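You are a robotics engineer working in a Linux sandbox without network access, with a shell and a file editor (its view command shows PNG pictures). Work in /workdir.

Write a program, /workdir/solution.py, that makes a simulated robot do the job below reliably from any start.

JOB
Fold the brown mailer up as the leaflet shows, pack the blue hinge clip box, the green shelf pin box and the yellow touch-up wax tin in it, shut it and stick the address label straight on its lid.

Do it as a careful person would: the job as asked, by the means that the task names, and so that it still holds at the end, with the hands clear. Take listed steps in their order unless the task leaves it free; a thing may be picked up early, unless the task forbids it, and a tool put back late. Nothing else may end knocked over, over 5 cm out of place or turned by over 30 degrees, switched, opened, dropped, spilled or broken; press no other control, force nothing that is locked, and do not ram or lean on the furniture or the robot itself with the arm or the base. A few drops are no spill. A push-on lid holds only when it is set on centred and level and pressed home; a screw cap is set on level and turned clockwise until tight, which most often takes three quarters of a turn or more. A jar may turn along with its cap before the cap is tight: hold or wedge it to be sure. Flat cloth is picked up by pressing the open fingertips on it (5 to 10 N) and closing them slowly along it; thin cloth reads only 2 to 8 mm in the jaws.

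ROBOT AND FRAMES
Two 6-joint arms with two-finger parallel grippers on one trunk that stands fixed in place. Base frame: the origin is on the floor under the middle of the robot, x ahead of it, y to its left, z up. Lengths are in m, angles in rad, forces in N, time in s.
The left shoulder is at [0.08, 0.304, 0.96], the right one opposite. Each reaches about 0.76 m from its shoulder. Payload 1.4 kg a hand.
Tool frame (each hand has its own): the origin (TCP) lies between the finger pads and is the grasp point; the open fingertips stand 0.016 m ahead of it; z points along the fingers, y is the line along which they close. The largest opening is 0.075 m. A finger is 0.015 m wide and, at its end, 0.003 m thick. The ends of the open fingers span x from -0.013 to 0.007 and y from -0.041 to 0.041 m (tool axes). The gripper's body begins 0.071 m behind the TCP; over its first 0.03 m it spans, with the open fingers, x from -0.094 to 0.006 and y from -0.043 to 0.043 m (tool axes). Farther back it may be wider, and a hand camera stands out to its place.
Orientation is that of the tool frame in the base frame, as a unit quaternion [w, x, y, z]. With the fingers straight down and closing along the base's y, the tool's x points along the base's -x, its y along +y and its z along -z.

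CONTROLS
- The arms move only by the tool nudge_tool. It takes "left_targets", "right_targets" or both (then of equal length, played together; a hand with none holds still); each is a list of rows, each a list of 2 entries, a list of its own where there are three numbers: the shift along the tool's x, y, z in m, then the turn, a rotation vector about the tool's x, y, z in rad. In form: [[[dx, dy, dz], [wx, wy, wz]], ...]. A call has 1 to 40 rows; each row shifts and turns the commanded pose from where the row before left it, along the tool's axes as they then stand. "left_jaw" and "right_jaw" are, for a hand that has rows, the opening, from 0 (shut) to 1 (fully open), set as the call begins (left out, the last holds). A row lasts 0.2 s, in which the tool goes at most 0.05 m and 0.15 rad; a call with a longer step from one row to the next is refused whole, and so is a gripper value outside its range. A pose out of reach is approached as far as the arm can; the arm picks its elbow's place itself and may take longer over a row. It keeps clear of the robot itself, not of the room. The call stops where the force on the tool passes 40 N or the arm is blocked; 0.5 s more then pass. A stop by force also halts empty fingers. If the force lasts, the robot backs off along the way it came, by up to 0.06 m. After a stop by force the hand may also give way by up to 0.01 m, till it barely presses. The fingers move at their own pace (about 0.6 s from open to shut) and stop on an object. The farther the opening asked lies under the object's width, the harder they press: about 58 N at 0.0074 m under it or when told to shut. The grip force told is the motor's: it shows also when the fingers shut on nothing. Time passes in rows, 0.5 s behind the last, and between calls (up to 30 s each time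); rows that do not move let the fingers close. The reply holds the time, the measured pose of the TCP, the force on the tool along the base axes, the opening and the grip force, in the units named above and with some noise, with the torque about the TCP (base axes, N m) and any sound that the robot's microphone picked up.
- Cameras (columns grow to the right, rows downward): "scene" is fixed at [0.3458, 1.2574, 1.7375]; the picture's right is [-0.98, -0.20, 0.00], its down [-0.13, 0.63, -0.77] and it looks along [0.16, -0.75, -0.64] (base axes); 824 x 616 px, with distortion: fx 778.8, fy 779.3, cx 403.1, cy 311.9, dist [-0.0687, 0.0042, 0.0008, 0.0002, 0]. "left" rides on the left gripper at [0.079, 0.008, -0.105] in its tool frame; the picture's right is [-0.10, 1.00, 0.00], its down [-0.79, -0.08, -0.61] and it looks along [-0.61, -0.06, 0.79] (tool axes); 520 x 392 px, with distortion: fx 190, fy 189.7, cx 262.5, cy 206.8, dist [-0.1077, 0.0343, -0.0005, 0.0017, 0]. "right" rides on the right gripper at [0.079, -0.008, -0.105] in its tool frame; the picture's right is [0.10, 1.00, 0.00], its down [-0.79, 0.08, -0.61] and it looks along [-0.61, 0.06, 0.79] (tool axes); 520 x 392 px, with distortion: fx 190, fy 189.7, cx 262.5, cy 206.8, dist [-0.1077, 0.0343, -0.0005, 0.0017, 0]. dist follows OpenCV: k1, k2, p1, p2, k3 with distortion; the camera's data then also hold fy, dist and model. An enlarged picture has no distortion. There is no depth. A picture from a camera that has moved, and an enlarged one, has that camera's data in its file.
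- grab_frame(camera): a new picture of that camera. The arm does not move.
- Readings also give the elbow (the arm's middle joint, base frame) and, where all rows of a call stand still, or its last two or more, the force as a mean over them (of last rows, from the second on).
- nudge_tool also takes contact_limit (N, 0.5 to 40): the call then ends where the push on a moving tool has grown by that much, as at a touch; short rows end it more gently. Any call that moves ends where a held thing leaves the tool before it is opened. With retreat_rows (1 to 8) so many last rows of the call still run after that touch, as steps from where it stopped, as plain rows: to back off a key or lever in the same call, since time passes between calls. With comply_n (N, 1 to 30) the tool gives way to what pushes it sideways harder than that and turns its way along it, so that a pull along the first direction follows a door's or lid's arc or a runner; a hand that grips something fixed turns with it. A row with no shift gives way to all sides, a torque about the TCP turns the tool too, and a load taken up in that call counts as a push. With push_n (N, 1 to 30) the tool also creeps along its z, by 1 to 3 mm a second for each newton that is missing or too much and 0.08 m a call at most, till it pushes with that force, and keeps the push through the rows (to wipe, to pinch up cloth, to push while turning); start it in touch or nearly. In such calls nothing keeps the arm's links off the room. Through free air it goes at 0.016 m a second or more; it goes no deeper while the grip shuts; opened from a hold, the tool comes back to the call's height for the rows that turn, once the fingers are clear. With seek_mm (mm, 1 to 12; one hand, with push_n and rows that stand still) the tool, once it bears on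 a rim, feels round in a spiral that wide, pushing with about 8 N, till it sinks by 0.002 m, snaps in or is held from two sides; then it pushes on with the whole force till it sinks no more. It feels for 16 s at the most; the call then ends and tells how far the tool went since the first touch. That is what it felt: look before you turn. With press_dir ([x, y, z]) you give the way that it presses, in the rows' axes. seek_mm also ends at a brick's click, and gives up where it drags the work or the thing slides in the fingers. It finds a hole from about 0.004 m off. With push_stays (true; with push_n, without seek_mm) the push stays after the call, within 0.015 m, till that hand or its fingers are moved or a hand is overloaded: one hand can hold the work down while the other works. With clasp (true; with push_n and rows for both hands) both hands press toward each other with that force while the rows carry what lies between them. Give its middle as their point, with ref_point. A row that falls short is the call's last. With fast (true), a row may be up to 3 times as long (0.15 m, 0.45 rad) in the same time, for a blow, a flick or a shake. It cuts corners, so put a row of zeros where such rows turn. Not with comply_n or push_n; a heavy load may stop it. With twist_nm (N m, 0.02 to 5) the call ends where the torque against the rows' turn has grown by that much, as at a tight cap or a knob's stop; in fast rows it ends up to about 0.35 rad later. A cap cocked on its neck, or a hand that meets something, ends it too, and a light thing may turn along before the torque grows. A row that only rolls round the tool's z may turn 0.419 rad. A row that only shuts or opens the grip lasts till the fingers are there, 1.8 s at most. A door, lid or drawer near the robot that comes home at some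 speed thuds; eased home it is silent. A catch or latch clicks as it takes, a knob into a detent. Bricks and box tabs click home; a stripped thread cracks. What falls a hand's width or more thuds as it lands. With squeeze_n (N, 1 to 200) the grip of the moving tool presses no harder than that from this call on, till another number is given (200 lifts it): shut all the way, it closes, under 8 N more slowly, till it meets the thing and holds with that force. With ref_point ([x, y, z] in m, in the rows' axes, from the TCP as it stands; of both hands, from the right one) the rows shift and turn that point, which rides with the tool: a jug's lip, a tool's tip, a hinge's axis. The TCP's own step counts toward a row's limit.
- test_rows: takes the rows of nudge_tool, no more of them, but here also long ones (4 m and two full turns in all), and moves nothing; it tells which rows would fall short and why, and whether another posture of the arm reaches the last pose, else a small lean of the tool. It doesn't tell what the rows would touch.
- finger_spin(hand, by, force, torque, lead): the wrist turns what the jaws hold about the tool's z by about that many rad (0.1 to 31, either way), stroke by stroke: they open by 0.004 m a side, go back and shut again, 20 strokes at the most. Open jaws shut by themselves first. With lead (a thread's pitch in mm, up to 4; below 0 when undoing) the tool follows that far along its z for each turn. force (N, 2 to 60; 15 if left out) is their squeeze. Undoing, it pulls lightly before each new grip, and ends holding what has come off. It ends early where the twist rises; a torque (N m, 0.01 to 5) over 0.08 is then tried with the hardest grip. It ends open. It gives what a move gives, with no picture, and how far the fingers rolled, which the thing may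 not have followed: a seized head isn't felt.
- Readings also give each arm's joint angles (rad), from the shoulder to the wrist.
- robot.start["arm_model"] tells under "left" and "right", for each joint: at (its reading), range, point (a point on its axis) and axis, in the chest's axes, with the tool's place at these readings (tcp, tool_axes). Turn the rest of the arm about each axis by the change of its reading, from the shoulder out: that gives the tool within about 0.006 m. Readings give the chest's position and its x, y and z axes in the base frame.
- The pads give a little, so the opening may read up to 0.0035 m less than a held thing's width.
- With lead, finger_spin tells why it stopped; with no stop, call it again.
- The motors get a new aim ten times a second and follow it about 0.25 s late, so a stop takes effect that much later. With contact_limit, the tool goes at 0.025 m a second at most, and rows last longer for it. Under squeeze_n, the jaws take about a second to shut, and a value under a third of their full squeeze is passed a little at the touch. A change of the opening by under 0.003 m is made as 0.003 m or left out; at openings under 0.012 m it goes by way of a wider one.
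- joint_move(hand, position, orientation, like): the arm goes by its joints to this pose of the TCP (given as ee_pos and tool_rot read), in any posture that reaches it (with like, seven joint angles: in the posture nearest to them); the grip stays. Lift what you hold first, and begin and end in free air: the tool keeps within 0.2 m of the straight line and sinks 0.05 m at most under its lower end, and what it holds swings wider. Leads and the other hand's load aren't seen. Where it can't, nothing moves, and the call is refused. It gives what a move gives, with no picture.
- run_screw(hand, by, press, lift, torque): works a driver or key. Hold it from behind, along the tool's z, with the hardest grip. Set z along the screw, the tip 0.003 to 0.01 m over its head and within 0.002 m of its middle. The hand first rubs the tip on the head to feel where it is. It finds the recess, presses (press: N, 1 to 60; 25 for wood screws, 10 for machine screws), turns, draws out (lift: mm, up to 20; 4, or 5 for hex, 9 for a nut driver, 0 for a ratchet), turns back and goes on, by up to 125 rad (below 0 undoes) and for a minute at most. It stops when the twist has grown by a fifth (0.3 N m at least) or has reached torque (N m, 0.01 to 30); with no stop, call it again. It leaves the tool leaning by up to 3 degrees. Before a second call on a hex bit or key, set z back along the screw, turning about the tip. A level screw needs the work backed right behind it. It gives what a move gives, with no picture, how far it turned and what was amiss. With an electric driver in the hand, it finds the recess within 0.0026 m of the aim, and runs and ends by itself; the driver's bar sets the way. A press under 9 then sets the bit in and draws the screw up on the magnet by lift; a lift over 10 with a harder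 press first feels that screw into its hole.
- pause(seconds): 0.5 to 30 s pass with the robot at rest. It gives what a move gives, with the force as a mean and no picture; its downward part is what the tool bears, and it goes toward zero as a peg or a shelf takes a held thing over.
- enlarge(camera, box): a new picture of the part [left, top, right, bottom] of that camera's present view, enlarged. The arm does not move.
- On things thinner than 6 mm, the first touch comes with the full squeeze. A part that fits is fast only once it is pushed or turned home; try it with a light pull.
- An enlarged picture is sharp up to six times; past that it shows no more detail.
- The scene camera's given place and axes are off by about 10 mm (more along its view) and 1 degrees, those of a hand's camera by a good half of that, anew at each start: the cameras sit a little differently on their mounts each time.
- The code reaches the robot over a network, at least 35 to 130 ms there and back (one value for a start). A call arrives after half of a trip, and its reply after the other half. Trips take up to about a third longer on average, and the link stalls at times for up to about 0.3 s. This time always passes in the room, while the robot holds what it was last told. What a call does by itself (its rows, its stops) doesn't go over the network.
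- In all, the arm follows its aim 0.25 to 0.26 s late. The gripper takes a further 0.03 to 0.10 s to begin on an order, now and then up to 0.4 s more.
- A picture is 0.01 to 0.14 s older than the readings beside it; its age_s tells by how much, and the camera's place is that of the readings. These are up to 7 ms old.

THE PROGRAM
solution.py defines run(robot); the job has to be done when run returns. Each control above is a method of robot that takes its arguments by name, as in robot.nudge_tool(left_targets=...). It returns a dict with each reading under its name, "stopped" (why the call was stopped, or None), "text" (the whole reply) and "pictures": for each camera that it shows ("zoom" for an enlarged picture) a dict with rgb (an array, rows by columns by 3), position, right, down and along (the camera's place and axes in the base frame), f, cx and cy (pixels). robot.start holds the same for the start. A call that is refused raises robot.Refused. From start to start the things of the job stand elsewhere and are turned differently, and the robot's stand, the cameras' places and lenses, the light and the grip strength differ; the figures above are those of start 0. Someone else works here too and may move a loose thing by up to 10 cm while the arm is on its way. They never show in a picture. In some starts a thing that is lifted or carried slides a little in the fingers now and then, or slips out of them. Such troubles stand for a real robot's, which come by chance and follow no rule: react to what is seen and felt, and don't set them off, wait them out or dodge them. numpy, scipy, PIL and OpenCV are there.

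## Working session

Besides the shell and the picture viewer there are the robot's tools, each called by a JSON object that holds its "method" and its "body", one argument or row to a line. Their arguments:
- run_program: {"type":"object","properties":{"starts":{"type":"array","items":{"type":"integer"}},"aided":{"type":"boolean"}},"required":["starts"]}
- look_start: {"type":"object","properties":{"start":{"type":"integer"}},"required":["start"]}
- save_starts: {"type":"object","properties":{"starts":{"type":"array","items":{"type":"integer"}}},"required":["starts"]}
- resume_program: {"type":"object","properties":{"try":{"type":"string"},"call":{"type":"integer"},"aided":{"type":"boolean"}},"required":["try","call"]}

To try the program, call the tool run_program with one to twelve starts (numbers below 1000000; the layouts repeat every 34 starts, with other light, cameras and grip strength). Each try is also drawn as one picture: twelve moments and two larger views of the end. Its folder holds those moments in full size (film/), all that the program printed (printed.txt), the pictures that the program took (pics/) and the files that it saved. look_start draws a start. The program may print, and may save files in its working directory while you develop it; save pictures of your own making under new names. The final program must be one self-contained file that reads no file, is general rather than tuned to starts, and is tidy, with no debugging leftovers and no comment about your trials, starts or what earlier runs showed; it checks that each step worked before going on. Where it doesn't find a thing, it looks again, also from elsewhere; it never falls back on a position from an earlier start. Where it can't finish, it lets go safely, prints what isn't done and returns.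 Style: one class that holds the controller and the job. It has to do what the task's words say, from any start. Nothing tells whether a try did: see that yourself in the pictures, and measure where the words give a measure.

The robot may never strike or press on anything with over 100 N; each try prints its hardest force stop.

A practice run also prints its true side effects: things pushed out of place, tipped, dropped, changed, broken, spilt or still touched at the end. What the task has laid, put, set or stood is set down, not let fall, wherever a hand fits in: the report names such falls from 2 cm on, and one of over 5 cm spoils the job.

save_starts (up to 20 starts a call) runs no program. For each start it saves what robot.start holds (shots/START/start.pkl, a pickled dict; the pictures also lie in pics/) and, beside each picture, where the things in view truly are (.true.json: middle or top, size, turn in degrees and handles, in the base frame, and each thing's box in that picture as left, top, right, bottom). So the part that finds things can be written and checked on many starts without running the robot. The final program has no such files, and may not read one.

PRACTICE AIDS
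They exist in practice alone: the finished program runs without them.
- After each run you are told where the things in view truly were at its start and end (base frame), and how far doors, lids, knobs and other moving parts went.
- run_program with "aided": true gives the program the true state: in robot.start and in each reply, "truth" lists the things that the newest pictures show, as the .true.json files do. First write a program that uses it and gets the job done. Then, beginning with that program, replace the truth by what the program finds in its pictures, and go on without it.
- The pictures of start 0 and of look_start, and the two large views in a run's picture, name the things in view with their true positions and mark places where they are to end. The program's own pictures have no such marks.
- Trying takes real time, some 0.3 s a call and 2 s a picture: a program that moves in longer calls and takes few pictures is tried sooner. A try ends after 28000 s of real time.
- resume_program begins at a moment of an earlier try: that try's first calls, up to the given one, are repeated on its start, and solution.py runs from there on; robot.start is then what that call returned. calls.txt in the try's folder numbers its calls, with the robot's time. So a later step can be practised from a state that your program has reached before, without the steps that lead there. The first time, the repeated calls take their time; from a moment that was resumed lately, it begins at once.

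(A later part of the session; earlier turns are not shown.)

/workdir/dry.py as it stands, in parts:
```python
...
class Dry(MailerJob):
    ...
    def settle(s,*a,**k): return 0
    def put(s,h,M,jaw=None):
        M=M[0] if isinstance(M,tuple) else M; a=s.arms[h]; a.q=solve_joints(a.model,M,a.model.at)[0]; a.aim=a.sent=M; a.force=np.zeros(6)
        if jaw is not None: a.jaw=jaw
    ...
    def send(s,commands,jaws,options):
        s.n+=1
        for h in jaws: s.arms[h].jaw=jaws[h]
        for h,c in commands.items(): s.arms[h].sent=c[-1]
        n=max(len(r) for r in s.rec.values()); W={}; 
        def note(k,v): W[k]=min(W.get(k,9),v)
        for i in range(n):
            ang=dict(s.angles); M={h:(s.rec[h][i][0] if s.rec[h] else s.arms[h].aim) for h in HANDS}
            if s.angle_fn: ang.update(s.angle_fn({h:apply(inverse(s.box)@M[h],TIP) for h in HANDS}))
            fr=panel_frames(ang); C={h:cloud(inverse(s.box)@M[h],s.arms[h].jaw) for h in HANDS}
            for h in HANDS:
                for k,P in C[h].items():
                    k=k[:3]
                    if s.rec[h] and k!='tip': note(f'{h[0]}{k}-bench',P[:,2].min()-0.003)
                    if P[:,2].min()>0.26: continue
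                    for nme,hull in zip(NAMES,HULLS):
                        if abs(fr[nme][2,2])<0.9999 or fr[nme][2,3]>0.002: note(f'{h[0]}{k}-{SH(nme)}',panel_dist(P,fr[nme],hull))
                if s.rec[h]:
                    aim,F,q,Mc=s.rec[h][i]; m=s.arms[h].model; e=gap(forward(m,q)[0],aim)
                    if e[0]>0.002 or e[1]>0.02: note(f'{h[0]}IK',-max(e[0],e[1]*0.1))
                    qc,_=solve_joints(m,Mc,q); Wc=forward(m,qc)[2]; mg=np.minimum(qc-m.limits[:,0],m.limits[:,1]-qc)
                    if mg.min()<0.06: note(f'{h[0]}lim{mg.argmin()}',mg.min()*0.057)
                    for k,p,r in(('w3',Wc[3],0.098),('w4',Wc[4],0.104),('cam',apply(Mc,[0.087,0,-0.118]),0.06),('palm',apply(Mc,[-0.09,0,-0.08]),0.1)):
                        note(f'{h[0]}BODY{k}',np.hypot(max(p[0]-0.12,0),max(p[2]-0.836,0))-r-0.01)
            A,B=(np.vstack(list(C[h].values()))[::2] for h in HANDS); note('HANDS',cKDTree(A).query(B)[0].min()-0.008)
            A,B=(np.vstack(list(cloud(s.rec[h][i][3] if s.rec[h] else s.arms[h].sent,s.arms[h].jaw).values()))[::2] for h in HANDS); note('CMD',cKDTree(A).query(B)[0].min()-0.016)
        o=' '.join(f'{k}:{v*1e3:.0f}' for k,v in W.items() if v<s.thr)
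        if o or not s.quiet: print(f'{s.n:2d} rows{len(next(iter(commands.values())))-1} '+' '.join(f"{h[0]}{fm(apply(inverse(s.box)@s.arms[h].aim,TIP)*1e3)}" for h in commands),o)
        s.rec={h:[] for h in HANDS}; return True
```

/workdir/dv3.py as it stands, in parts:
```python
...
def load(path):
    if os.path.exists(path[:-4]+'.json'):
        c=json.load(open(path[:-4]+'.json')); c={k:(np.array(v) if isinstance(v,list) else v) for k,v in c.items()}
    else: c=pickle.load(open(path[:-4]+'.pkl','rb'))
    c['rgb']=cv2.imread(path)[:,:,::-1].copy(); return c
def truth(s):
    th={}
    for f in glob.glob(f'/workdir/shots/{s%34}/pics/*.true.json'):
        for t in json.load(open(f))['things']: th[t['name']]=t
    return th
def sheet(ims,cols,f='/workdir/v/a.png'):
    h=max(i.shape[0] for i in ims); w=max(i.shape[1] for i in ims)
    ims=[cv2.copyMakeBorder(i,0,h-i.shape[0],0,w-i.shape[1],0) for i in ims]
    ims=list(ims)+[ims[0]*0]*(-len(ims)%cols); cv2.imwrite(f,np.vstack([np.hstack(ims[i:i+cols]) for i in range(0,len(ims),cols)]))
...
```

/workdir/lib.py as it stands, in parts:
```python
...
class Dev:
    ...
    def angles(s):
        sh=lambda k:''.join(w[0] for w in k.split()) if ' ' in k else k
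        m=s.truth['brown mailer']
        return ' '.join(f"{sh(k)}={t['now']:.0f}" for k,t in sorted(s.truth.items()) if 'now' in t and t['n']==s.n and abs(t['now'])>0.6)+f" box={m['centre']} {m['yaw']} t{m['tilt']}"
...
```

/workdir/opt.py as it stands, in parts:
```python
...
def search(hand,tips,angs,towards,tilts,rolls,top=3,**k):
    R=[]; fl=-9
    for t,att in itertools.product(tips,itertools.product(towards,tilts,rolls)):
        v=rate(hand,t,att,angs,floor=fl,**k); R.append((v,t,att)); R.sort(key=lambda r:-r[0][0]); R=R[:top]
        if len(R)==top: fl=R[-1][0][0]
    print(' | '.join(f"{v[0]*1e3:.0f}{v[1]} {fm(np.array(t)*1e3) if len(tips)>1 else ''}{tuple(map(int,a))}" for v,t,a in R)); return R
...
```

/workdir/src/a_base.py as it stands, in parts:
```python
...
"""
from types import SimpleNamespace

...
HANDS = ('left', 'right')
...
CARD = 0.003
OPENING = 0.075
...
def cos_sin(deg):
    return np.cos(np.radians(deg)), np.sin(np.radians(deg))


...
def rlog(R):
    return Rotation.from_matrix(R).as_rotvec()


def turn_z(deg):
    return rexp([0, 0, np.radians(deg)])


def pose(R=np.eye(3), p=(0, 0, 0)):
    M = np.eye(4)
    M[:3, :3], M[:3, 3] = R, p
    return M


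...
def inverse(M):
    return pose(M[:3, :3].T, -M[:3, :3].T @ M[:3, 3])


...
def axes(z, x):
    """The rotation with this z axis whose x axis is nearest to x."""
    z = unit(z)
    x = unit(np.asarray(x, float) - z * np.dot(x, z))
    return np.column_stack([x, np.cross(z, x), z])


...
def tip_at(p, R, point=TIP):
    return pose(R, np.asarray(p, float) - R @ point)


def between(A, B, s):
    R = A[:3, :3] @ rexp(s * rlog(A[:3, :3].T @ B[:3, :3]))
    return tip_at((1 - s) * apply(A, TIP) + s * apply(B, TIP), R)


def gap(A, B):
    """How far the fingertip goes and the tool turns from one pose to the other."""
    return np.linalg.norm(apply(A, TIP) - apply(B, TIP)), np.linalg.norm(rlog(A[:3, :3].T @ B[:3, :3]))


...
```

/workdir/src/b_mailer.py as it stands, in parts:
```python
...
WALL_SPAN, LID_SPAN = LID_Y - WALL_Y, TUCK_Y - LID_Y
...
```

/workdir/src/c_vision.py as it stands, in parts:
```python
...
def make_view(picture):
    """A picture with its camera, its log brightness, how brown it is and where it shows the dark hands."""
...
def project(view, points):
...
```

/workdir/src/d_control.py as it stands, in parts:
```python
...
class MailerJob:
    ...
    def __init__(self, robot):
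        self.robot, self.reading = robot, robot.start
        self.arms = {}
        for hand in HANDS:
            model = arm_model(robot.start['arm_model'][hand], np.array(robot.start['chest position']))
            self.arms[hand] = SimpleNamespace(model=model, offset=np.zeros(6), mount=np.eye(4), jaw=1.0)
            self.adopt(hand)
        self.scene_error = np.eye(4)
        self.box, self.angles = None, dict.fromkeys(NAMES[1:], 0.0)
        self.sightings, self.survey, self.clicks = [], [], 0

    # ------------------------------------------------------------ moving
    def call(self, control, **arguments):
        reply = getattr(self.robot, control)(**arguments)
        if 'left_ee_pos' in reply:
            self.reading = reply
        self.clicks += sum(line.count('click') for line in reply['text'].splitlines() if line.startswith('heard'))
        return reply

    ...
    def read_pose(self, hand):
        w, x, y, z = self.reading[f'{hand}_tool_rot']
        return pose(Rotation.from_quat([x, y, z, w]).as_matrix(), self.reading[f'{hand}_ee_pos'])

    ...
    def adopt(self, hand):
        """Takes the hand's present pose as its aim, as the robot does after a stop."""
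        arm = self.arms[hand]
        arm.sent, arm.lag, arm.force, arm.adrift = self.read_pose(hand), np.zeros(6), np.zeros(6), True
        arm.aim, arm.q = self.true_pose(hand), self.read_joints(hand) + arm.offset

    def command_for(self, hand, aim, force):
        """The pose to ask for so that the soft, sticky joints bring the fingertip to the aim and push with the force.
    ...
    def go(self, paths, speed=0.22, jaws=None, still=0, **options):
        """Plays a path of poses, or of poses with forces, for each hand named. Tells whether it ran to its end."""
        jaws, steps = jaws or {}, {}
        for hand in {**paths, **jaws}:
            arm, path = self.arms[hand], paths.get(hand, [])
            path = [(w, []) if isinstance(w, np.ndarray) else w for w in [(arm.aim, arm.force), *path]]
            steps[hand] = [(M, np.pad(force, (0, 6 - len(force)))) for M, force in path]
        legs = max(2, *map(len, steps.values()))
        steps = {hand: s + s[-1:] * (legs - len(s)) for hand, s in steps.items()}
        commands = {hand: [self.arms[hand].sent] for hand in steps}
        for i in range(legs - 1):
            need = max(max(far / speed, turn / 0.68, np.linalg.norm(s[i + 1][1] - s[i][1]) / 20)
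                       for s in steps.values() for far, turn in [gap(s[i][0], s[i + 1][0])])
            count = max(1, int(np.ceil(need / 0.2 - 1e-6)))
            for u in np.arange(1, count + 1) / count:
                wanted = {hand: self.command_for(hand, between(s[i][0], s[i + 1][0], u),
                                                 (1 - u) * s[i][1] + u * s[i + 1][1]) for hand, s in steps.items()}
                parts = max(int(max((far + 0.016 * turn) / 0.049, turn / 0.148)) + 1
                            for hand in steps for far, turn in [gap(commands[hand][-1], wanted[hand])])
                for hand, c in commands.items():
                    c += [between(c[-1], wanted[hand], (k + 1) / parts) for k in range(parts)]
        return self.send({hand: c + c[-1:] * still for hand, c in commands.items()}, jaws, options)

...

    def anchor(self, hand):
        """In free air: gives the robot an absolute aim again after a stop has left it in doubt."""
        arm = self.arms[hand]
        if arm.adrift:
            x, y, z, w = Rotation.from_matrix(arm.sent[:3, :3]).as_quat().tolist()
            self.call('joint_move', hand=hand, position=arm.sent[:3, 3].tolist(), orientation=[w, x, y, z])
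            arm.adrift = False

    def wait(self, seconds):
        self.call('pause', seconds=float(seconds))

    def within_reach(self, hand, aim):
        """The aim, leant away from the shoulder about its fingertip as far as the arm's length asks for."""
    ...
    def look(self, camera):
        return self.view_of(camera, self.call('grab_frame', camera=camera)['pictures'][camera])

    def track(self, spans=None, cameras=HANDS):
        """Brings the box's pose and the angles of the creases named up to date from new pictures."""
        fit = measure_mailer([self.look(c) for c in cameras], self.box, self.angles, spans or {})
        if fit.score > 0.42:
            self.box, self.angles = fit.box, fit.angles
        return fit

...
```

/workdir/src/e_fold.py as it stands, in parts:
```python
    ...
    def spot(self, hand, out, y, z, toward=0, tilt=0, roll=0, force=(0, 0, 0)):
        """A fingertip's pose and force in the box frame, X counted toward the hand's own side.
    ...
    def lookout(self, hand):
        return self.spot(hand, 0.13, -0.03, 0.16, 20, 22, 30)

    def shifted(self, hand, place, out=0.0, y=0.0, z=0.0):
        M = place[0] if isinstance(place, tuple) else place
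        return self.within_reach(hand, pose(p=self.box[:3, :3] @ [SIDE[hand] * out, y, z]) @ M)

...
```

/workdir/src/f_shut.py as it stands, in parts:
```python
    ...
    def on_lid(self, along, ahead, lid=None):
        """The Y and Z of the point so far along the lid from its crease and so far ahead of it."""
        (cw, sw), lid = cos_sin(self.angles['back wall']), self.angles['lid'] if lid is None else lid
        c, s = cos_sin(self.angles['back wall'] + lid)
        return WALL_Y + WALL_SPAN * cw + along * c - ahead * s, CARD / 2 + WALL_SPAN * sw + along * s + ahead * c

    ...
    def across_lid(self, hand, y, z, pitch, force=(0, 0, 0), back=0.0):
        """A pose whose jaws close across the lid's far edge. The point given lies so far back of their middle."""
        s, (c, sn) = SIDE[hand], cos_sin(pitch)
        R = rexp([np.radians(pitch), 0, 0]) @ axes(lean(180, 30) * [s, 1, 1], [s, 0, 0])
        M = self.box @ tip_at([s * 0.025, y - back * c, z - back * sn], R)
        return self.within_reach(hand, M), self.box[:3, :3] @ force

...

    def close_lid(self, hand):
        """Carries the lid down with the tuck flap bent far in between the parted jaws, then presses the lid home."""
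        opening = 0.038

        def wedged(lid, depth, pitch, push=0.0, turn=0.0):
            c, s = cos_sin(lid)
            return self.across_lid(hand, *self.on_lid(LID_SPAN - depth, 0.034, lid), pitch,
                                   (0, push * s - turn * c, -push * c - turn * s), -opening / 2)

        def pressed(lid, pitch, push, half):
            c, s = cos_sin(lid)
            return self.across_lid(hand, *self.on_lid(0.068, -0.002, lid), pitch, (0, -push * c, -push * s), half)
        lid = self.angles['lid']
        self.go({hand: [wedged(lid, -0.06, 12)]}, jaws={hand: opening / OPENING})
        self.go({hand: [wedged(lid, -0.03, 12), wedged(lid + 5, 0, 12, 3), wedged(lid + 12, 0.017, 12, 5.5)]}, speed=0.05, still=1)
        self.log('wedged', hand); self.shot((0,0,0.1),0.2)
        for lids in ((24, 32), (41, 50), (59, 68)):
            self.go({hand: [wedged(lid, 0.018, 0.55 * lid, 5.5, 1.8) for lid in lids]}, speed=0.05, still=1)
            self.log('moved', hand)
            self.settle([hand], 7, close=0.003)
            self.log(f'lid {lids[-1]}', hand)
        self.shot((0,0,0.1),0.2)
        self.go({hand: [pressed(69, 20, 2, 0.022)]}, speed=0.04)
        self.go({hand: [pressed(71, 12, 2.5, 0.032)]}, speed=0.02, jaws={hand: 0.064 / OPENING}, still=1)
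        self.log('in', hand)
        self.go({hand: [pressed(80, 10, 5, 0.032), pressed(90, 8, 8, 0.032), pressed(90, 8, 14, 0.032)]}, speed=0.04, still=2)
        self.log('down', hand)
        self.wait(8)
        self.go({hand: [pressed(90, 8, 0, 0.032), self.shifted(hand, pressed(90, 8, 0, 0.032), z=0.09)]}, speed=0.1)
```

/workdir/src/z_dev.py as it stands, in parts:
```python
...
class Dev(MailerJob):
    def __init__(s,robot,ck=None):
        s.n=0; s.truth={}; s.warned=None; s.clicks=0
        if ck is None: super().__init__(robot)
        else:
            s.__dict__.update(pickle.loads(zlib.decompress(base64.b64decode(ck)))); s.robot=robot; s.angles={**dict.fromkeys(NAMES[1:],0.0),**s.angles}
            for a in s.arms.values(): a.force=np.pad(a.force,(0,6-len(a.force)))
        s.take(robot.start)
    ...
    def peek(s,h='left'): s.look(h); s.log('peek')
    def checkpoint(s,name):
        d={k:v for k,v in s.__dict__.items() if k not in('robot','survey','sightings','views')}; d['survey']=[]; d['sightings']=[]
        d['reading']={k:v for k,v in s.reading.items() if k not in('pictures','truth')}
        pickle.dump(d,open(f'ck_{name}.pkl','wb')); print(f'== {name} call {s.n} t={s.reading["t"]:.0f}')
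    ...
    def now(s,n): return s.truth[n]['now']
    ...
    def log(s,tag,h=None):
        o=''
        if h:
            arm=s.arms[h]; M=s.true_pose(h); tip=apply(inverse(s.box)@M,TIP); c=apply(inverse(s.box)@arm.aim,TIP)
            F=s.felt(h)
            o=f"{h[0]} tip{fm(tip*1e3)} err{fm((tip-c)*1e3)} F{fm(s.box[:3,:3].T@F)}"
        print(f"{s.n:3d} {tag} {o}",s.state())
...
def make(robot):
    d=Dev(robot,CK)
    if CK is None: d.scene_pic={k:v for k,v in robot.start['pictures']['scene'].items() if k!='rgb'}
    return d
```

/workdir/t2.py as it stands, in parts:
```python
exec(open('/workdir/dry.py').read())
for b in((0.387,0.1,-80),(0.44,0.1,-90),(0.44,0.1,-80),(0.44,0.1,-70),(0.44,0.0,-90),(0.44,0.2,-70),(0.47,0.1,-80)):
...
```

View /workdir/v/a.png

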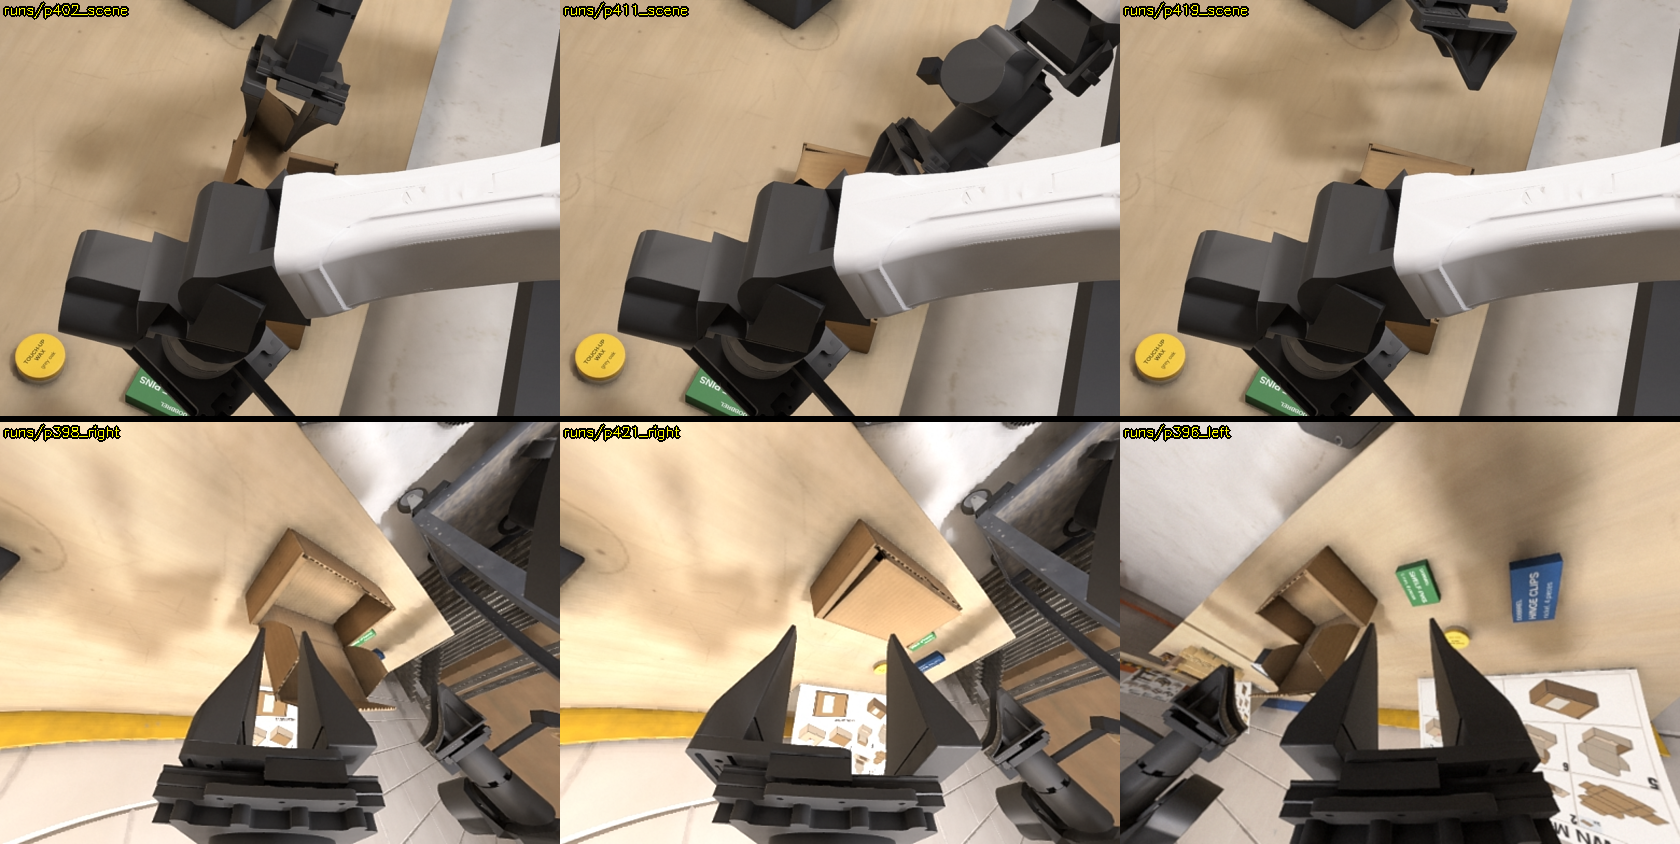

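```bash
cd /workdir && python3 - <<'E'
import re
s=open('src/d_control.py').read()
a=s.index("        commands = {hand: [self.arms[hand].sent] for hand in steps}")
b=s.index("    def anchor(self, hand):")
new='''        commands = []
        for i in range(legs - 1):
            need = max(max(far / speed, turn / 0.68, np.linalg.norm(s[i + 1][1] - s[i][1]) / 20)
                       for s in steps.values() for far, turn in [gap(s[i][0], s[i + 1][0])])
            count = max(1, int(np.ceil(need / 0.2 - 1e-6)))
            commands += [{hand: self.command_for(hand, between(s[i][0], s[i + 1][0], u), (1 - u) * s[i][1] + u * s[i + 1][1])
                          for hand, s in steps.items()} for u in np.arange(1, count + 1) / count]
        return self.send(commands + commands[-1:] * still, jaws, options)

    def in_rows(self, commands):
        """The commands with more put in between wherever a step is too long for one row."""
        rows, last = [], {hand: self.arms[hand].sent for hand in commands[0]}
        for wanted in commands:
            parts = max(int(max((far + 0.016 * turn) / 0.049, turn / 0.148)) + 1
                        for hand in wanted for far, turn in [gap(last[hand], wanted[hand])])
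            rows += [{hand: between(last[hand], M, (k + 1) / parts) for hand, M in wanted.items()} for k in range(parts)]
            last = wanted
        return rows

    def send(self, commands, jaws, options):
        """Plays the commands. Card that comes off the fingers stops a call; then the rest is played on."""
        for hand, jaw in jaws.items():
            self.arms[hand].jaw = float(np.clip(jaw, 0, 1))
        orders, slips = {f'{hand}_jaw': self.arms[hand].jaw for hand in jaws}, 0
        while commands:
            commands, arguments = self.in_rows(commands), {**options, **orders}
            for hand in commands[0]:
                poses = [self.arms[hand].sent] + [row[hand] for row in commands[:40]]
                shifts = [inverse(a) @ b for a, b in zip(poses, poses[1:])]
                arguments[f'{hand}_targets'] = [[d[:3, 3].tolist(), rlog(d[:3, :3]).tolist()] for d in shifts]
                self.arms[hand].sent = poses[-1]
            reply, orders = self.call('nudge_tool', **arguments), {}
            self.trouble = reply['stopped'] or ('out of reach' if 'hand out of reach' in reply['text'] else None)
            if not self.trouble:
                commands = commands[40:]
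                continue
            reset = [hand for hand in HANDS if reply['stopped'] or f'{hand} hand out of reach' in reply['text']]
            resting = {hand: self.arms[hand].sent for hand in reset if hand not in commands[0]}
            for hand in reset:
                self.arms[hand].sent, self.arms[hand].adrift = self.read_pose(hand), True
            row = re.search(r'stopped in row (\\d+)', reply['text'])
            if 'left the tool' in self.trouble and not self.carrying and slips < 4:
                slips += 1
                commands = [{**resting, **c} for c in commands[min(int(row[1]) if row else 1, len(commands)) - 1:]]
                continue
            for hand in commands[0]:
                sent = self.arms[hand].sent
                self.adopt(hand)
                self.arms[hand].sent = sent
            if resting:
                trouble = self.trouble
                self.send([resting], {}, {})
                self.trouble = trouble
            return False
        return True

'''
s=s[:a]+new+s[b:]
s=s.replace("self.sightings, self.survey, self.clicks = [], [], 0","self.sightings, self.survey, self.clicks = [], [], 0\n        self.trouble, self.carrying = None, False")
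open('src/d_control.py','w').write(s)
s=open('src/a_base.py').read()
s=s.replace("from types import","import re\nfrom types import"); open('src/a_base.py','w').write(s)
s=open('src/z_dev.py').read()
s=s.replace("s.warned=None; s.clicks=0","s.warned=None; s.clicks=0; s.carrying=False; s.trouble=None"); open('src/z_dev.py','w').write(s)
s=open('dry.py').read()
s=s.replace("for h,c in commands.items(): s.arms[h].sent=c[-1]","rows=len(commands); commands=commands[-1]\n        for h,c in commands.items(): s.arms[h].sent=c").replace("rows{len(next(iter(commands.values())))-1}","rows{rows}"); open('dry.py','w').write(s)
s=open('src/f_shut.py').read()
a=s.index("        lid = self.angles['lid']\n        self.go({hand: [wedged(lid, -0.06, 12)]}")
s=s[:a]+'''        lid = self.angles['lid']
        self.go({hand: [wedged(lid, -0.06, 12)]}, jaws={hand: opening / OPENING})
        self.go({hand: [wedged(lid, -0.03, 12), wedged(lid + 5, -0.006, 12, 2.5), wedged(lid + 12, 0, 12, 3.5)]}, speed=0.05)
        self.log('wedged', hand)
        for lids in ((24, 32), (41, 50), (59, 68)):
            self.go({hand: [wedged(lid, np.interp(lid, (32, 55), (0.002, depth)), 0.55 * lid, np.interp(lid, (32, 55), (3.8, 4.8)), 2.3) for lid in lids]}, speed=0.06)
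            self.log('moved', hand)
        self.go({hand: [pressed(69, 20, 2, 0.022)]}, speed=0.04)
        self.log('over', hand)
        self.go({hand: [pressed(71, 12, 2.5, 0.032)]}, speed=0.02, jaws={hand: 0.064 / OPENING}, still=1)
        self.log('in', hand)
        self.go({hand: [pressed(80, 10, 5, 0.032), pressed(90, 8, 8, 0.032), pressed(90, 8, 14, 0.032)]}, speed=0.04, still=2)
        self.log('down', hand)
        self.wait(10)
        self.go({hand: [pressed(90, 8, 0, 0.032), self.shifted(hand, pressed(90, 8, 0, 0.032), z=0.09)]}, speed=0.1)
'''
s=s.replace("def close_lid(self, hand):","def close_lid(self, hand, depth=0.009):")
open('src/f_shut.py','w').write(s)
E
cat > e1.py <<'E'
def run(robot):
    d=make(robot); h='right'
    d.go({h:[d.spot(h,0.1,-0.03,0.24,45,35,50)]}); d.close_lid(h); d.go({'right':[d.lookout('right')]},still=1); d.peek('right'); d.wait(10); d.peek('right')
    print(d.now('lid'))
E
./mk e1.py 68 flaps
```

```text
resume 068_start32 call 398
```

{"method": "resume_program", "body": {
  "try": "068_start32",
  "call": 398,
  "aided": true
}}

```text
start 32: the program ran to its end; ended at 786 s after 15 calls; force stops 0; side effects: none; picture: runs/069_start32/film.png
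truly, at the start (base frame, m): brown mailer middle [0.418, -0.009, 0.741], turned -96.0 degrees; blue hinge clip box middle [0.505, 0.387, 0.749], turned 174.0 degrees; brown mailer inside top [0.422, -0.01, 0.743], turned -96.0 degrees; green shelf pin box middle [0.487, 0.286, 0.748], turned 15.0 degrees; yellow touch-up wax tin middle [0.572, 0.26, 0.748], turned -102.0 degrees; address label middle [0.525, -0.321, 0.815], turned -111.0 degrees; brown mailer left front ear middle [0.347, 0.118, 0.741], turned to -0.0 degrees (shut 90.0, open 0.0); brown mailer left inner wall middle [0.438, 0.183, 0.741], turned to 0.0 degrees (shut 90.0, open 0.0); brown mailer left wall top middle [0.434, 0.151, 0.741], turned to 0.0 degrees (shut 90.0, open 0.0); brown mailer right inner wall middle [0.399, -0.202, 0.741], turned to 0.0 degrees (shut 90.0, open 0.0); brown mailer left outer wall middle [0.431, 0.118, 0.741], turned to -0.0 degrees (shut 90.0, open 0.0); label feeder middle [0.565, -0.336, 0.777], turned -111.0 degrees; brown mailer right wall top middle [0.403, -0.17, 0.741], turned to 0.0 degrees (shut 90.0, open 0.0); brown mailer right front ear middle [0.323, -0.12, 0.741], turned to -0.0 degrees (shut 90.0, open 0.0); brown mailer front wall middle [0.334, -0.001, 0.741], turned to 0.0 degrees (shut 90.0, open 0.0); brown mailer left back ear middle [0.513, 0.101, 0.741], turned to 0.0 degrees (shut 90.0, open 0.0)
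truly, at the end (base frame, m): brown mailer middle [0.423, 0.062, 0.741], turned -86.0 degrees; blue hinge clip box middle [0.505, 0.387, 0.749], turned 174.0 degrees; brown mailer inside top [0.427, 0.062, 0.743], turned -86.0 degrees; green shelf pin box middle [0.448, 0.25, 0.748], turned -6.0 degrees; yellow touch-up wax tin middle [0.572, 0.26, 0.748], turned -102.0 degrees; address label middle [0.525, -0.32, 0.815], turned -111.0 degrees; brown mailer right lid wing middle [0.427, -0.024, 0.814], turned to 93.0 degrees (shut 90.0, open 0.0); brown mailer right wall top middle [0.43, -0.033, 0.801], turned to 80.2 degrees (shut 90.0, open 0.0); brown mailer tuck flap middle [0.363, 0.057, 0.857], turned to 45.3 degrees (shut 90.0, open 0.0); brown mailer right front ear middle [0.4, -0.035, 0.769], turned to 89.5 degrees (shut 90.0, open 0.0); brown mailer right outer wall middle [0.431, -0.036, 0.771], turned to 89.6 degrees (shut 90.0, open 0.0); brown mailer right inner wall middle [0.43, -0.029, 0.773], turned to 99.0 degrees (shut 90.0, open 0.0); brown mailer lid middle [0.433, 0.063, 0.831], turned to 53.9 degrees (shut 90.0, open 0.0); brown mailer left lid wing middle [0.413, 0.149, 0.814], turned to 88.9 degrees (shut 90.0, open 0.0); brown mailer left wall top middle [0.415, 0.157, 0.801], turned to 79.7 degrees (shut 90.0, open 0.0); brown mailer front wall middle [0.368, 0.058, 0.771], turned to 90.9 degrees (shut 90.0, open 0.0)
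truly, parts that move: brown mailer left front ear turns from 90 (shut) to 0 (open) degrees: -0 at the start, -0 to -0 on the way, -0 at the end; brown mailer left inner wall turns from 90 (shut) to 0 (open) degrees: 0 at the start, 0 to 99.7 on the way, 99.5 at the end; brown mailer left wall top turns from 90 (shut) to 0 (open) degrees: 0 at the start, 0 to 80.7 on the way, 79.7 at the end; brown mailer right inner wall turns from 90 (shut) to 0 (open) degrees: 0 at the start, 0 to 99.4 on the way, 99 at the end; brown mailer left outer wall turns from 90 (shut) to 0 (open) degrees: -0 at the start, -0 to 90.4 on the way, 89.6 at the end; brown mailer right wall top turns from 90 (shut) to 0 (open) degrees: 0 at the start, 0 to 81.2 on the way, 80.2 at the end; brown mailer right front ear turns from 90 (shut) to 0 (open) degrees: -0 at the start, -0 to 89.9 on the way, 89.5 at the end; brown mailer front wall turns from 90 (shut) to 0 (open) degrees: 0 at the start, 0 to 91.3 on the way, 90.9 at the end
401 wedged r tip[28 27 170] err[3 7 7] F[-2 2 -7] lid=12 tf=92 dbox[-3 2 0]
402 moved r tip[29 -23 127] err[4 -14 -12] F[-1 2 -6] lid=46 tf=81 dbox[-3 2 0]
403 moved r tip[34 -28 99] err[9 -4 -11] F[-0 2 -3] lid=63 tf=75 dbox[1 17 2]
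404 moved r tip[35 -27 74] err[10 6 -5] F[-1 2 -2] lid=77 tf=69 dbox[0 26 3]
405 over r tip[30 -29 75] err[5 -2 -5] F[-1 -0 -2] lid=79 tf=55 dbox[-1 26 3]
406 in r tip[29 -43 74] err[4 -5 -5] F[-1 -0 -3]  dbox[-1 20 1]
407 down r tip[28 -46 66] err[3 -3 7] F[-3 2 -19] lid=87 tf=38 dbox[-0 18 0]
411 peek  lid=54 tf=45 dbox[-2 16 -1]
413 peek   dbox[-2 16 -1]
53.9
```

```bash
cd /workdir && python3 - <<'E'
s=open('src/f_shut.py').read()
a=s.index("    def close_lid(self, hand")
s=s[:a]+'''    def close_lid(self, hand, bend=116):
        """Carries the lid down with the tuck flap bent far in between the parted jaws, till the flap is in the box."""
        opening = 0.04

        def wedged(lid, tuck, push=0.0, turn=0.0, off=0.0):
            pitch = np.interp(lid, (15, 68), (3, 40))
            (c, s), (cp, sp) = cos_sin(lid), cos_sin(lid - pitch)
            ahead = opening * cp - CARD / 2
            depth = ahead * np.tan(np.radians(tuck - 90)) - 0.005 - off
            return self.across_lid(hand, *self.on_lid(LID_SPAN - depth, ahead, lid), pitch,
                                   (0, push * s - turn * c, -push * c - turn * s), -opening / 2)

        def pressed(lid, pitch, push, half):
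            c, s = cos_sin(lid)
            return self.across_lid(hand, *self.on_lid(0.068, -0.002, lid), pitch, (0, -push * c, -push * s), half)
        lid = self.angles['lid']
        bent = max(lid + 4, 13)
        self.go({hand: [wedged(lid, 56, off=0.04)]}, jaws={hand: opening / OPENING})
        self.go({hand: [wedged(lid, 56, off=0.003), wedged((lid + bent) / 2, 85, 4), wedged(bent, bend - 6, 5.5)]}, speed=0.05, still=1)
        self.log('wedged', hand)
        self.settle([hand], 8, 2, 0.003)
        self.log('settled', hand)
        for lids in ((24, 32), (41, 50), (59, 68)):
            self.go({hand: [wedged(lid, bend, 5, 1.5) for lid in lids]}, speed=0.07)
            self.log('moved', hand)
        self.go({hand: [pressed(69, 24, 2, 0.022)]}, speed=0.04)
        self.log('over', hand)
        self.go({hand: [pressed(71, 12, 2.5, 0.032)]}, speed=0.02, jaws={hand: 0.064 / OPENING}, still=1)
        self.log('in', hand)
        self.go({hand: [pressed(80, 10, 5, 0.032), pressed(90, 8, 8, 0.032), pressed(90, 8, 14, 0.032)]}, speed=0.04, still=2)
        self.log('down', hand)
        self.wait(10)
        self.go({hand: [pressed(90, 8, 0, 0.032), self.shifted(hand, pressed(90, 8, 0, 0.032), z=0.09)]}, speed=0.1)
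'''
open('src/f_shut.py','w').write(s)
E
cat t1.py | head -20
cat > t1.py <<'E'
exec(open('/workdir/dry.py').read())
A={f'{h} {k}':v for h in HANDS for k,v in (('outer wall',90),('wall top',81),('inner wall',99),('front ear',90),('back ear',90),('wing',90))}
A.update({'front wall':89,'back wall':89,'tuck flap':56,'lid':1})
D=Dry(0.407,0.062,-85,A); h='right'
D.put('left',D.spot('left',0.25,-0.01,0.16,20,22,30)); D.put(h,D.spot(h,0.1,-0.03,0.24,45,35,50))
D.close_lid(h)
E
python3 t1.py | sed -E 's/ r(tip|fin|pal|bod|mot|cam)-(lid|tf|rw|lw):-?[0-9]+//g'; ./mk e1.py 68 flaps
```

```text
exec(open('/workdir/dry.py').read())
A={'front wall':89,'back wall':89,**{f'{h} {e}':a for h in HANDS for e,a in(('front ear',90),('back ear',90),('outer wall',90),('wall top',81),('inner wall',99))}}
for b in((0.387,0.1,-80),(0.40,0.0,-90)):
  D=Dry(*b,A,thr=0.005,quiet=True); print(b); d=D
  for h in HANDS: D.put(h,D.lookout(h),0); D.reading={h+'_gripper_width':0,h+'_grasp_force':0,**D.reading}
  d.hold_side('right'); print('lwing'); d.fold_wing('left',4); d.go({'left':[d.lookout('left')]})
  d.let_go('right',[d.backed('right',0.06),d.lookout('right')])
  d.hold_side('left'); print('rwing'); d.fold_wing('right',4); d.go({'right':[d.lookout('right')]})
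  for h in HANDS[::-1]:
    print('tuck',h); d.angles['tuck flap']=0; d.go({h:[d.spot(h,0.1,-0.03,0.24,45,35,50)]}); d.fold_tuck(h); d.let_go(OTHER[h],[d.backed(OTHER[h],0.06),d.spot(OTHER[h],0.25,-0.03,0.16,20,22,30)])
    print('close'); d.close_lid(h); d.go({h:[d.lookout(h)]}); d.hold_side(h)
 1 rows6 r[25 38 240] 
 2 rows12 r[25 19 150]
 3 rows3 r[25 -4 128]
 4 rows3 r[25 -21 105]
 5 rows2 r[25 -30 80] 
 6 rows3 r[25 -26 79] 
 7 rows5 r[25 -38 79] rtip-fw:3
 8 rows8 r[25 -43 59] 
 9 rows9 r[25 -43 149] 
resume 068_start32 call 398
```

{"method": "resume_program", "body": {
  "try": "068_start32",
  "call": 398,
  "aided": true
}}

```text
start 32: the program ran to its end; ended at 789 s after 18 calls; force stops 0; side effects: sp box lid is still touched; sp box flap is still touched; picture: runs/070_start32/film.png
truly, at the start (base frame, m): brown mailer middle [0.418, -0.009, 0.741], turned -96.0 degrees; blue hinge clip box middle [0.505, 0.387, 0.749], turned 174.0 degrees; brown mailer inside top [0.422, -0.01, 0.743], turned -96.0 degrees; green shelf pin box middle [0.487, 0.286, 0.748], turned 15.0 degrees; yellow touch-up wax tin middle [0.572, 0.26, 0.748], turned -102.0 degrees; address label middle [0.525, -0.321, 0.815], turned -111.0 degrees; brown mailer left front ear middle [0.347, 0.118, 0.741], turned to -0.0 degrees (shut 90.0, open 0.0); brown mailer left inner wall middle [0.438, 0.183, 0.741], turned to 0.0 degrees (shut 90.0, open 0.0); brown mailer left wall top middle [0.434, 0.151, 0.741], turned to 0.0 degrees (shut 90.0, open 0.0); brown mailer right inner wall middle [0.399, -0.202, 0.741], turned to 0.0 degrees (shut 90.0, open 0.0); brown mailer left outer wall middle [0.431, 0.118, 0.741], turned to -0.0 degrees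 (shut 90.0, open 0.0); label feeder middle [0.565, -0.336, 0.777], turned -111.0 degrees; brown mailer right wall top middle [0.403, -0.17, 0.741], turned to 0.0 degrees (shut 90.0, open 0.0); brown mailer right front ear middle [0.323, -0.12, 0.741], turned to -0.0 degrees (shut 90.0, open 0.0); brown mailer front wall middle [0.334, -0.001, 0.741], turned to 0.0 degrees (shut 90.0, open 0.0); brown mailer left back ear middle [0.513, 0.101, 0.741], turned to 0.0 degrees (shut 90.0, open 0.0)
truly, at the end (base frame, m): brown mailer middle [0.393, -0.018, 0.754], turned -131.0 degrees; blue hinge clip box middle [0.505, 0.387, 0.749], turned 174.0 degrees; brown mailer inside top [0.396, -0.02, 0.755], turned -131.0 degrees; green shelf pin box middle [0.448, 0.25, 0.748], turned -6.0 degrees; yellow touch-up wax tin middle [0.572, 0.26, 0.748], turned -102.0 degrees; address label middle [0.525, -0.32, 0.815], turned -111.0 degrees; brown mailer tuck flap middle [0.418, -0.04, 0.916], turned to 61.1 degrees (shut 90.0, open 0.0); brown mailer right lid wing middle [0.368, -0.11, 0.851], turned to 92.9 degrees (shut 90.0, open 0.0); brown mailer lid middle [0.44, -0.059, 0.852], turned to 19.7 degrees (shut 90.0, open 0.0); brown mailer right wall top middle [0.341, -0.099, 0.812], turned to 80.2 degrees (shut 90.0, open 0.0); brown mailer right inner wall middle [0.338, -0.091, 0.785], turned to 99.0 degrees (shut 90.0, open 0.0); brown mailer right outer wall middle [0.333, -0.096, 0.783], turned to 89.6 degrees (shut 90.0, open 0.0); brown mailer left lid wing middle [0.482, 0.021, 0.851], turned to 87.8 degrees (shut 90.0, open 0.0); brown mailer front wall middle [0.357, 0.013, 0.796], turned to 90.2 degrees (shut 90.0, open 0.0); brown mailer back wall middle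 [0.439, -0.058, 0.77], turned to 89.4 degrees (shut 90.0, open 0.0); brown mailer left wall top middle [0.466, 0.045, 0.812], turned to 79.6 degrees (shut 90.0, open 0.0)
truly, parts that move: brown mailer left front ear turns from 90 (shut) to 0 (open) degrees: -0 at the start, -0 to -0 on the way, -0 at the end; brown mailer left inner wall turns from 90 (shut) to 0 (open) degrees: 0 at the start, 0 to 99.5 on the way, 99.5 at the end; brown mailer left wall top turns from 90 (shut) to 0 (open) degrees: 0 at the start, 0 to 79.7 on the way, 79.6 at the end; brown mailer right inner wall turns from 90 (shut) to 0 (open) degrees: 0 at the start, 0 to 99 on the way, 99 at the end; brown mailer left outer wall turns from 90 (shut) to 0 (open) degrees: -0 at the start, -0 to 89.6 on the way, 89.6 at the end; brown mailer right wall top turns from 90 (shut) to 0 (open) degrees: 0 at the start, 0 to 80.2 on the way, 80.2 at the end; brown mailer right front ear turns from 90 (shut) to 0 (open) degrees: -0 at the start, -0 to -0 on the way, -0 at the end; brown mailer front wall turns from 90 (shut) to 0 (open) degrees: 0 at the start, 0 to 90.2 on the way, 90.2 at the end
401 wedged r tip[26 35 172] err[1 16 22] F[-3 2 -12] lid=5 tf=94 dbox[-3 2 0] tilt2
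403 settled r tip[15 26 171] err[-10 7 21] F[-4 1 -12] lid=9 tf=88 dbox[-13 6 1]
404 moved r tip[15 21 165] err[-10 25 37] F[-3 4 -14] lid=12 tf=100 dbox[-13 6 1]
405 moved r tip[14 21 160] err[-11 42 55] F[-4 4 -12] tf=116 dbox[-13 6 1]
406 moved r tip[13 22 155] err[-12 52 76] F[-1 -1 -7] tf=131 dbox[-13 6 1]
407 over r tip[14 41 161] err[-11 67 82] F[-6 1 -15] lid=8 tf=127 dbox[-13 7 1] tilt3
408 in r tip[18 -18 97] err[-7 20 18] F[-1 -1 -6] lid=14 tf=90 dbox[-11 -36 3]
409 down r tip[16 5 88] err[-9 48 29] F[-2 -2 -18] lid=44 dbox[-11 -31 3] tilt26
   !! 411 stopped in row 6 (right hand): the held thing left the tool; the commanded pose is now the measured one
414 peek  bw=89 lid=20 tf=61 dbox[75 -20 -46] tilt13
416 peek   dbox[75 -20 -46] tilt14
19.7
```

```bash
cd /workdir && python3 - <<'E'
s=open('src/f_shut.py').read()
a=s.index("    def close_lid(self, hand")
s=s[:a]+'''    def close_lid(self, hand, depth=0.014):
        """Carries the lid down with the tuck flap bent far in between the parted jaws, till the flap is in the box."""
        def wedged(lid, depth, push=0.0, turn=0.0, ahead=0.034):
            c, s = cos_sin(lid)
            return self.across_lid(hand, *self.on_lid(LID_SPAN - depth, ahead, lid), np.interp(lid, (16, 68), (12, 42)),
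                                   (0, push * s - turn * c, -push * c - turn * s), -self.arms[hand].jaw * OPENING / 2)

        def pressed(lid, pitch, push, half):
            c, s = cos_sin(lid)
            return self.across_lid(hand, *self.on_lid(0.068, -0.002, lid), pitch, (0, -push * c, -push * s), half)
        lid = self.angles['lid']
        self.arms[hand].jaw = 0.038 / OPENING
        self.go({hand: [wedged(lid, -0.06, ahead=0.031)]}, jaws={hand: 0.038 / OPENING})
        self.go({hand: [wedged(lid, -0.03, ahead=0.031), wedged(lid + 5, 0, 3, ahead=0.033), wedged(lid + 12, depth, 5.5)]}, speed=0.05, still=1)
        self.log('wedged', hand)
        self.go({hand: [wedged(lid, depth, 5, 1.8) for lid in (22, 30, 38)]}, speed=0.07)
        self.log('moved', hand)
        self.arms[hand].jaw = 0.042 / OPENING
        self.go({hand: [wedged(lid, depth, 5, 1.8) for lid in (46, 54)]}, speed=0.07, jaws={hand: 0.042 / OPENING})
        self.log('moved', hand)
        self.go({hand: [wedged(lid, depth, 5, 1.8) for lid in (61, 68)]}, speed=0.07)
        self.log('moved', hand)
        if self.now('lid') < 55: return
        self.go({hand: [pressed(69, 24, 2, 0.022)]}, speed=0.04)
        self.log('over', hand)
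        self.go({hand: [pressed(71, 12, 2.5, 0.032)]}, speed=0.02, jaws={hand: 0.064 / OPENING}, still=1)
        self.log('in', hand)
        self.go({hand: [pressed(80, 10, 5, 0.032), pressed(90, 8, 8, 0.032), pressed(90, 8, 14, 0.032)]}, speed=0.04, still=2)
        self.log('down', hand)
        self.wait(10)
        self.go({hand: [pressed(90, 8, 0, 0.032), self.shifted(hand, pressed(90, 8, 0, 0.032), z=0.09)]}, speed=0.1)
'''
open('src/f_shut.py','w').write(s)
E
./mk e1.py 68 flaps
```

```text
resume 068_start32 call 398
```

{"method": "resume_program", "body": {
  "try": "068_start32",
  "call": 398,
  "aided": true
}}

```text
start 32: the program ran to its end; ended at 788 s after 15 calls; force stops 0; side effects: none; picture: runs/071_start32/film.png
truly, at the start (base frame, m): brown mailer middle [0.418, -0.009, 0.741], turned -96.0 degrees; blue hinge clip box middle [0.505, 0.387, 0.749], turned 174.0 degrees; brown mailer inside top [0.422, -0.01, 0.743], turned -96.0 degrees; green shelf pin box middle [0.487, 0.286, 0.748], turned 15.0 degrees; yellow touch-up wax tin middle [0.572, 0.26, 0.748], turned -102.0 degrees; address label middle [0.525, -0.321, 0.815], turned -111.0 degrees; brown mailer left front ear middle [0.347, 0.118, 0.741], turned to -0.0 degrees (shut 90.0, open 0.0); brown mailer left inner wall middle [0.438, 0.183, 0.741], turned to 0.0 degrees (shut 90.0, open 0.0); brown mailer left wall top middle [0.434, 0.151, 0.741], turned to 0.0 degrees (shut 90.0, open 0.0); brown mailer right inner wall middle [0.399, -0.202, 0.741], turned to 0.0 degrees (shut 90.0, open 0.0); brown mailer left outer wall middle [0.431, 0.118, 0.741], turned to -0.0 degrees (shut 90.0, open 0.0); label feeder middle [0.565, -0.336, 0.777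], turned -111.0 degrees; brown mailer right wall top middle [0.403, -0.17, 0.741], turned to 0.0 degrees (shut 90.0, open 0.0); brown mailer right front ear middle [0.323, -0.12, 0.741], turned to -0.0 degrees (shut 90.0, open 0.0); brown mailer front wall middle [0.334, -0.001, 0.741], turned to 0.0 degrees (shut 90.0, open 0.0); brown mailer left back ear middle [0.513, 0.101, 0.741], turned to 0.0 degrees (shut 90.0, open 0.0)
truly, at the end (base frame, m): brown mailer middle [0.407, 0.059, 0.741], turned -87.0 degrees; blue hinge clip box middle [0.505, 0.387, 0.749], turned 174.0 degrees; brown mailer inside top [0.411, 0.06, 0.743], turned -87.0 degrees; green shelf pin box middle [0.448, 0.25, 0.748], turned -6.0 degrees; yellow touch-up wax tin middle [0.572, 0.26, 0.748], turned -102.0 degrees; address label middle [0.525, -0.32, 0.815], turned -111.0 degrees; brown mailer right wall top middle [0.412, -0.036, 0.801], turned to 80.2 degrees (shut 90.0, open 0.0); brown mailer right lid wing middle [0.412, -0.026, 0.777], turned to 93.0 degrees (shut 90.0, open 0.0); brown mailer right outer wall middle [0.412, -0.039, 0.771], turned to 89.6 degrees (shut 90.0, open 0.0); brown mailer right inner wall middle [0.412, -0.032, 0.773], turned to 99.0 degrees (shut 90.0, open 0.0); brown mailer lid middle [0.408, 0.059, 0.798], turned to 91.5 degrees (shut 90.0, open 0.0); brown mailer left wall top middle [0.403, 0.154, 0.801], turned to 79.7 degrees (shut 90.0, open 0.0); brown mailer front wall middle [0.352, 0.057, 0.771], turned to 89.4 degrees (shut 90.0, open 0.0); brown mailer tuck flap middle [0.355, 0.057, 0.77], turned to 88.1 degrees (shut 90.0, open 0.0); brown mailer left outer wall middle [0.403, 0.158, 0.771], turned to 89.6 degrees (shut 90.0, open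 0.0); brown mailer back wall middle [0.462, 0.062, 0.771], turned to 91.0 degrees (shut 90.0, open 0.0)
truly, parts that move: brown mailer left front ear turns from 90 (shut) to 0 (open) degrees: -0 at the start, -0 to -0 on the way, -0 at the end; brown mailer left inner wall turns from 90 (shut) to 0 (open) degrees: 0 at the start, 0 to 99.5 on the way, 99.5 at the end; brown mailer left wall top turns from 90 (shut) to 0 (open) degrees: 0 at the start, 0 to 79.7 on the way, 79.7 at the end; brown mailer right inner wall turns from 90 (shut) to 0 (open) degrees: 0 at the start, 0 to 99 on the way, 99 at the end; brown mailer left outer wall turns from 90 (shut) to 0 (open) degrees: -0 at the start, -0 to 89.6 on the way, 89.6 at the end; brown mailer right wall top turns from 90 (shut) to 0 (open) degrees: 0 at the start, 0 to 80.2 on the way, 80.2 at the end; brown mailer right front ear turns from 90 (shut) to 0 (open) degrees: -0 at the start, -0 to -0 on the way, -0 at the end; brown mailer front wall turns from 90 (shut) to 0 (open) degrees: 0 at the start, 0 to 90.2 on the way, 89.4 at the end
401 wedged r tip[28 26 158] err[3 3 9] F[-2 2 -9] lid=16 tf=112 dbox[-3 2 0]
402 moved r tip[29 -6 122] err[4 4 -0] F[-1 2 -5] lid=35 tf=121 dbox[-3 2 0]
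403 moved r tip[30 -13 105] err[5 9 3] F[0 0 -2] lid=46 tf=123 dbox[-3 4 0]
404 moved r tip[29 -12 89] err[4 15 9] F[1 -1 -1] lid=58 dbox[-4 10 0]
405 over r tip[27 -23 80] err[2 3 2] F[-1 -0 -3] lid=71 tf=103 dbox[-5 11 0]
406 in r tip[25 -35 80] err[0 3 1] F[-0 -1 -3]  dbox[-5 8 -1]
407 down r tip[30 -47 60] err[5 -4 1] F[-1 1 -16] lw=89 lid=91 tf=88 dbox[0 0 -2]
411 peek   dbox[-1 0 -2]
413 peek   dbox[-1 0 -2]
91.5
```

```bash
cd /workdir
cat > e1.py <<'E'
def run(robot):
    d=make(robot); h='right'
    d.go({h:[d.spot(h,0.1,-0.03,0.24,45,35,50)]}); d.close_lid(h); d.go({'right':[d.lookout('right')]},still=1); d.peek('right'); d.track()
    d.checkpoint('shut')
    t=d.truth['address label']; L=pose(turn_z(t['yaw']),t['centre']); print(t, d.truth['label feeder'])
    for p,R in (((0,-0.07,0.1),axes([0,0.2,-1],[0,-1,0])),((0,-0.09,0.03),axes([0,1,-1],[1,0,0])),((0,-0.09,0.03),axes([0,1,-1],[-1,0,0]))):
        d.go({h:[d.within_reach(h,L@tip_at(p,R))]},jaws={h:1},still=2); d.look(h)
E
./mk e1.py 68 flaps; python3 - <<'E'
exec(open('/workdir/dv3.py').read())
ims=[]
for s in (0,5,13,21,26,32):
    th=truth(s); c=load(f'/workdir/shots/{s}/pics/000_scene.png'); v=make_view(c); u=project(v,np.array(th['address label']['centre']))
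    k=int(0.13*c['f']/np.linalg.norm(np.array(th['address label']['centre'])-c['position']))
    x,y=int(u[0]),int(u[1]); im=cv2.copyMakeBorder(c['rgb'][:,:,::-1],200,200,200,200,0)[y+200-k:y+200+k,x+200-k:x+200+k]
    ims.append(cv2.resize(im,(330,330),interpolation=cv2.INTER_CUBIC))
sheet(ims,6,'/workdir/v/b.png')
E
```

```text
resume 068_start32 call 398
```

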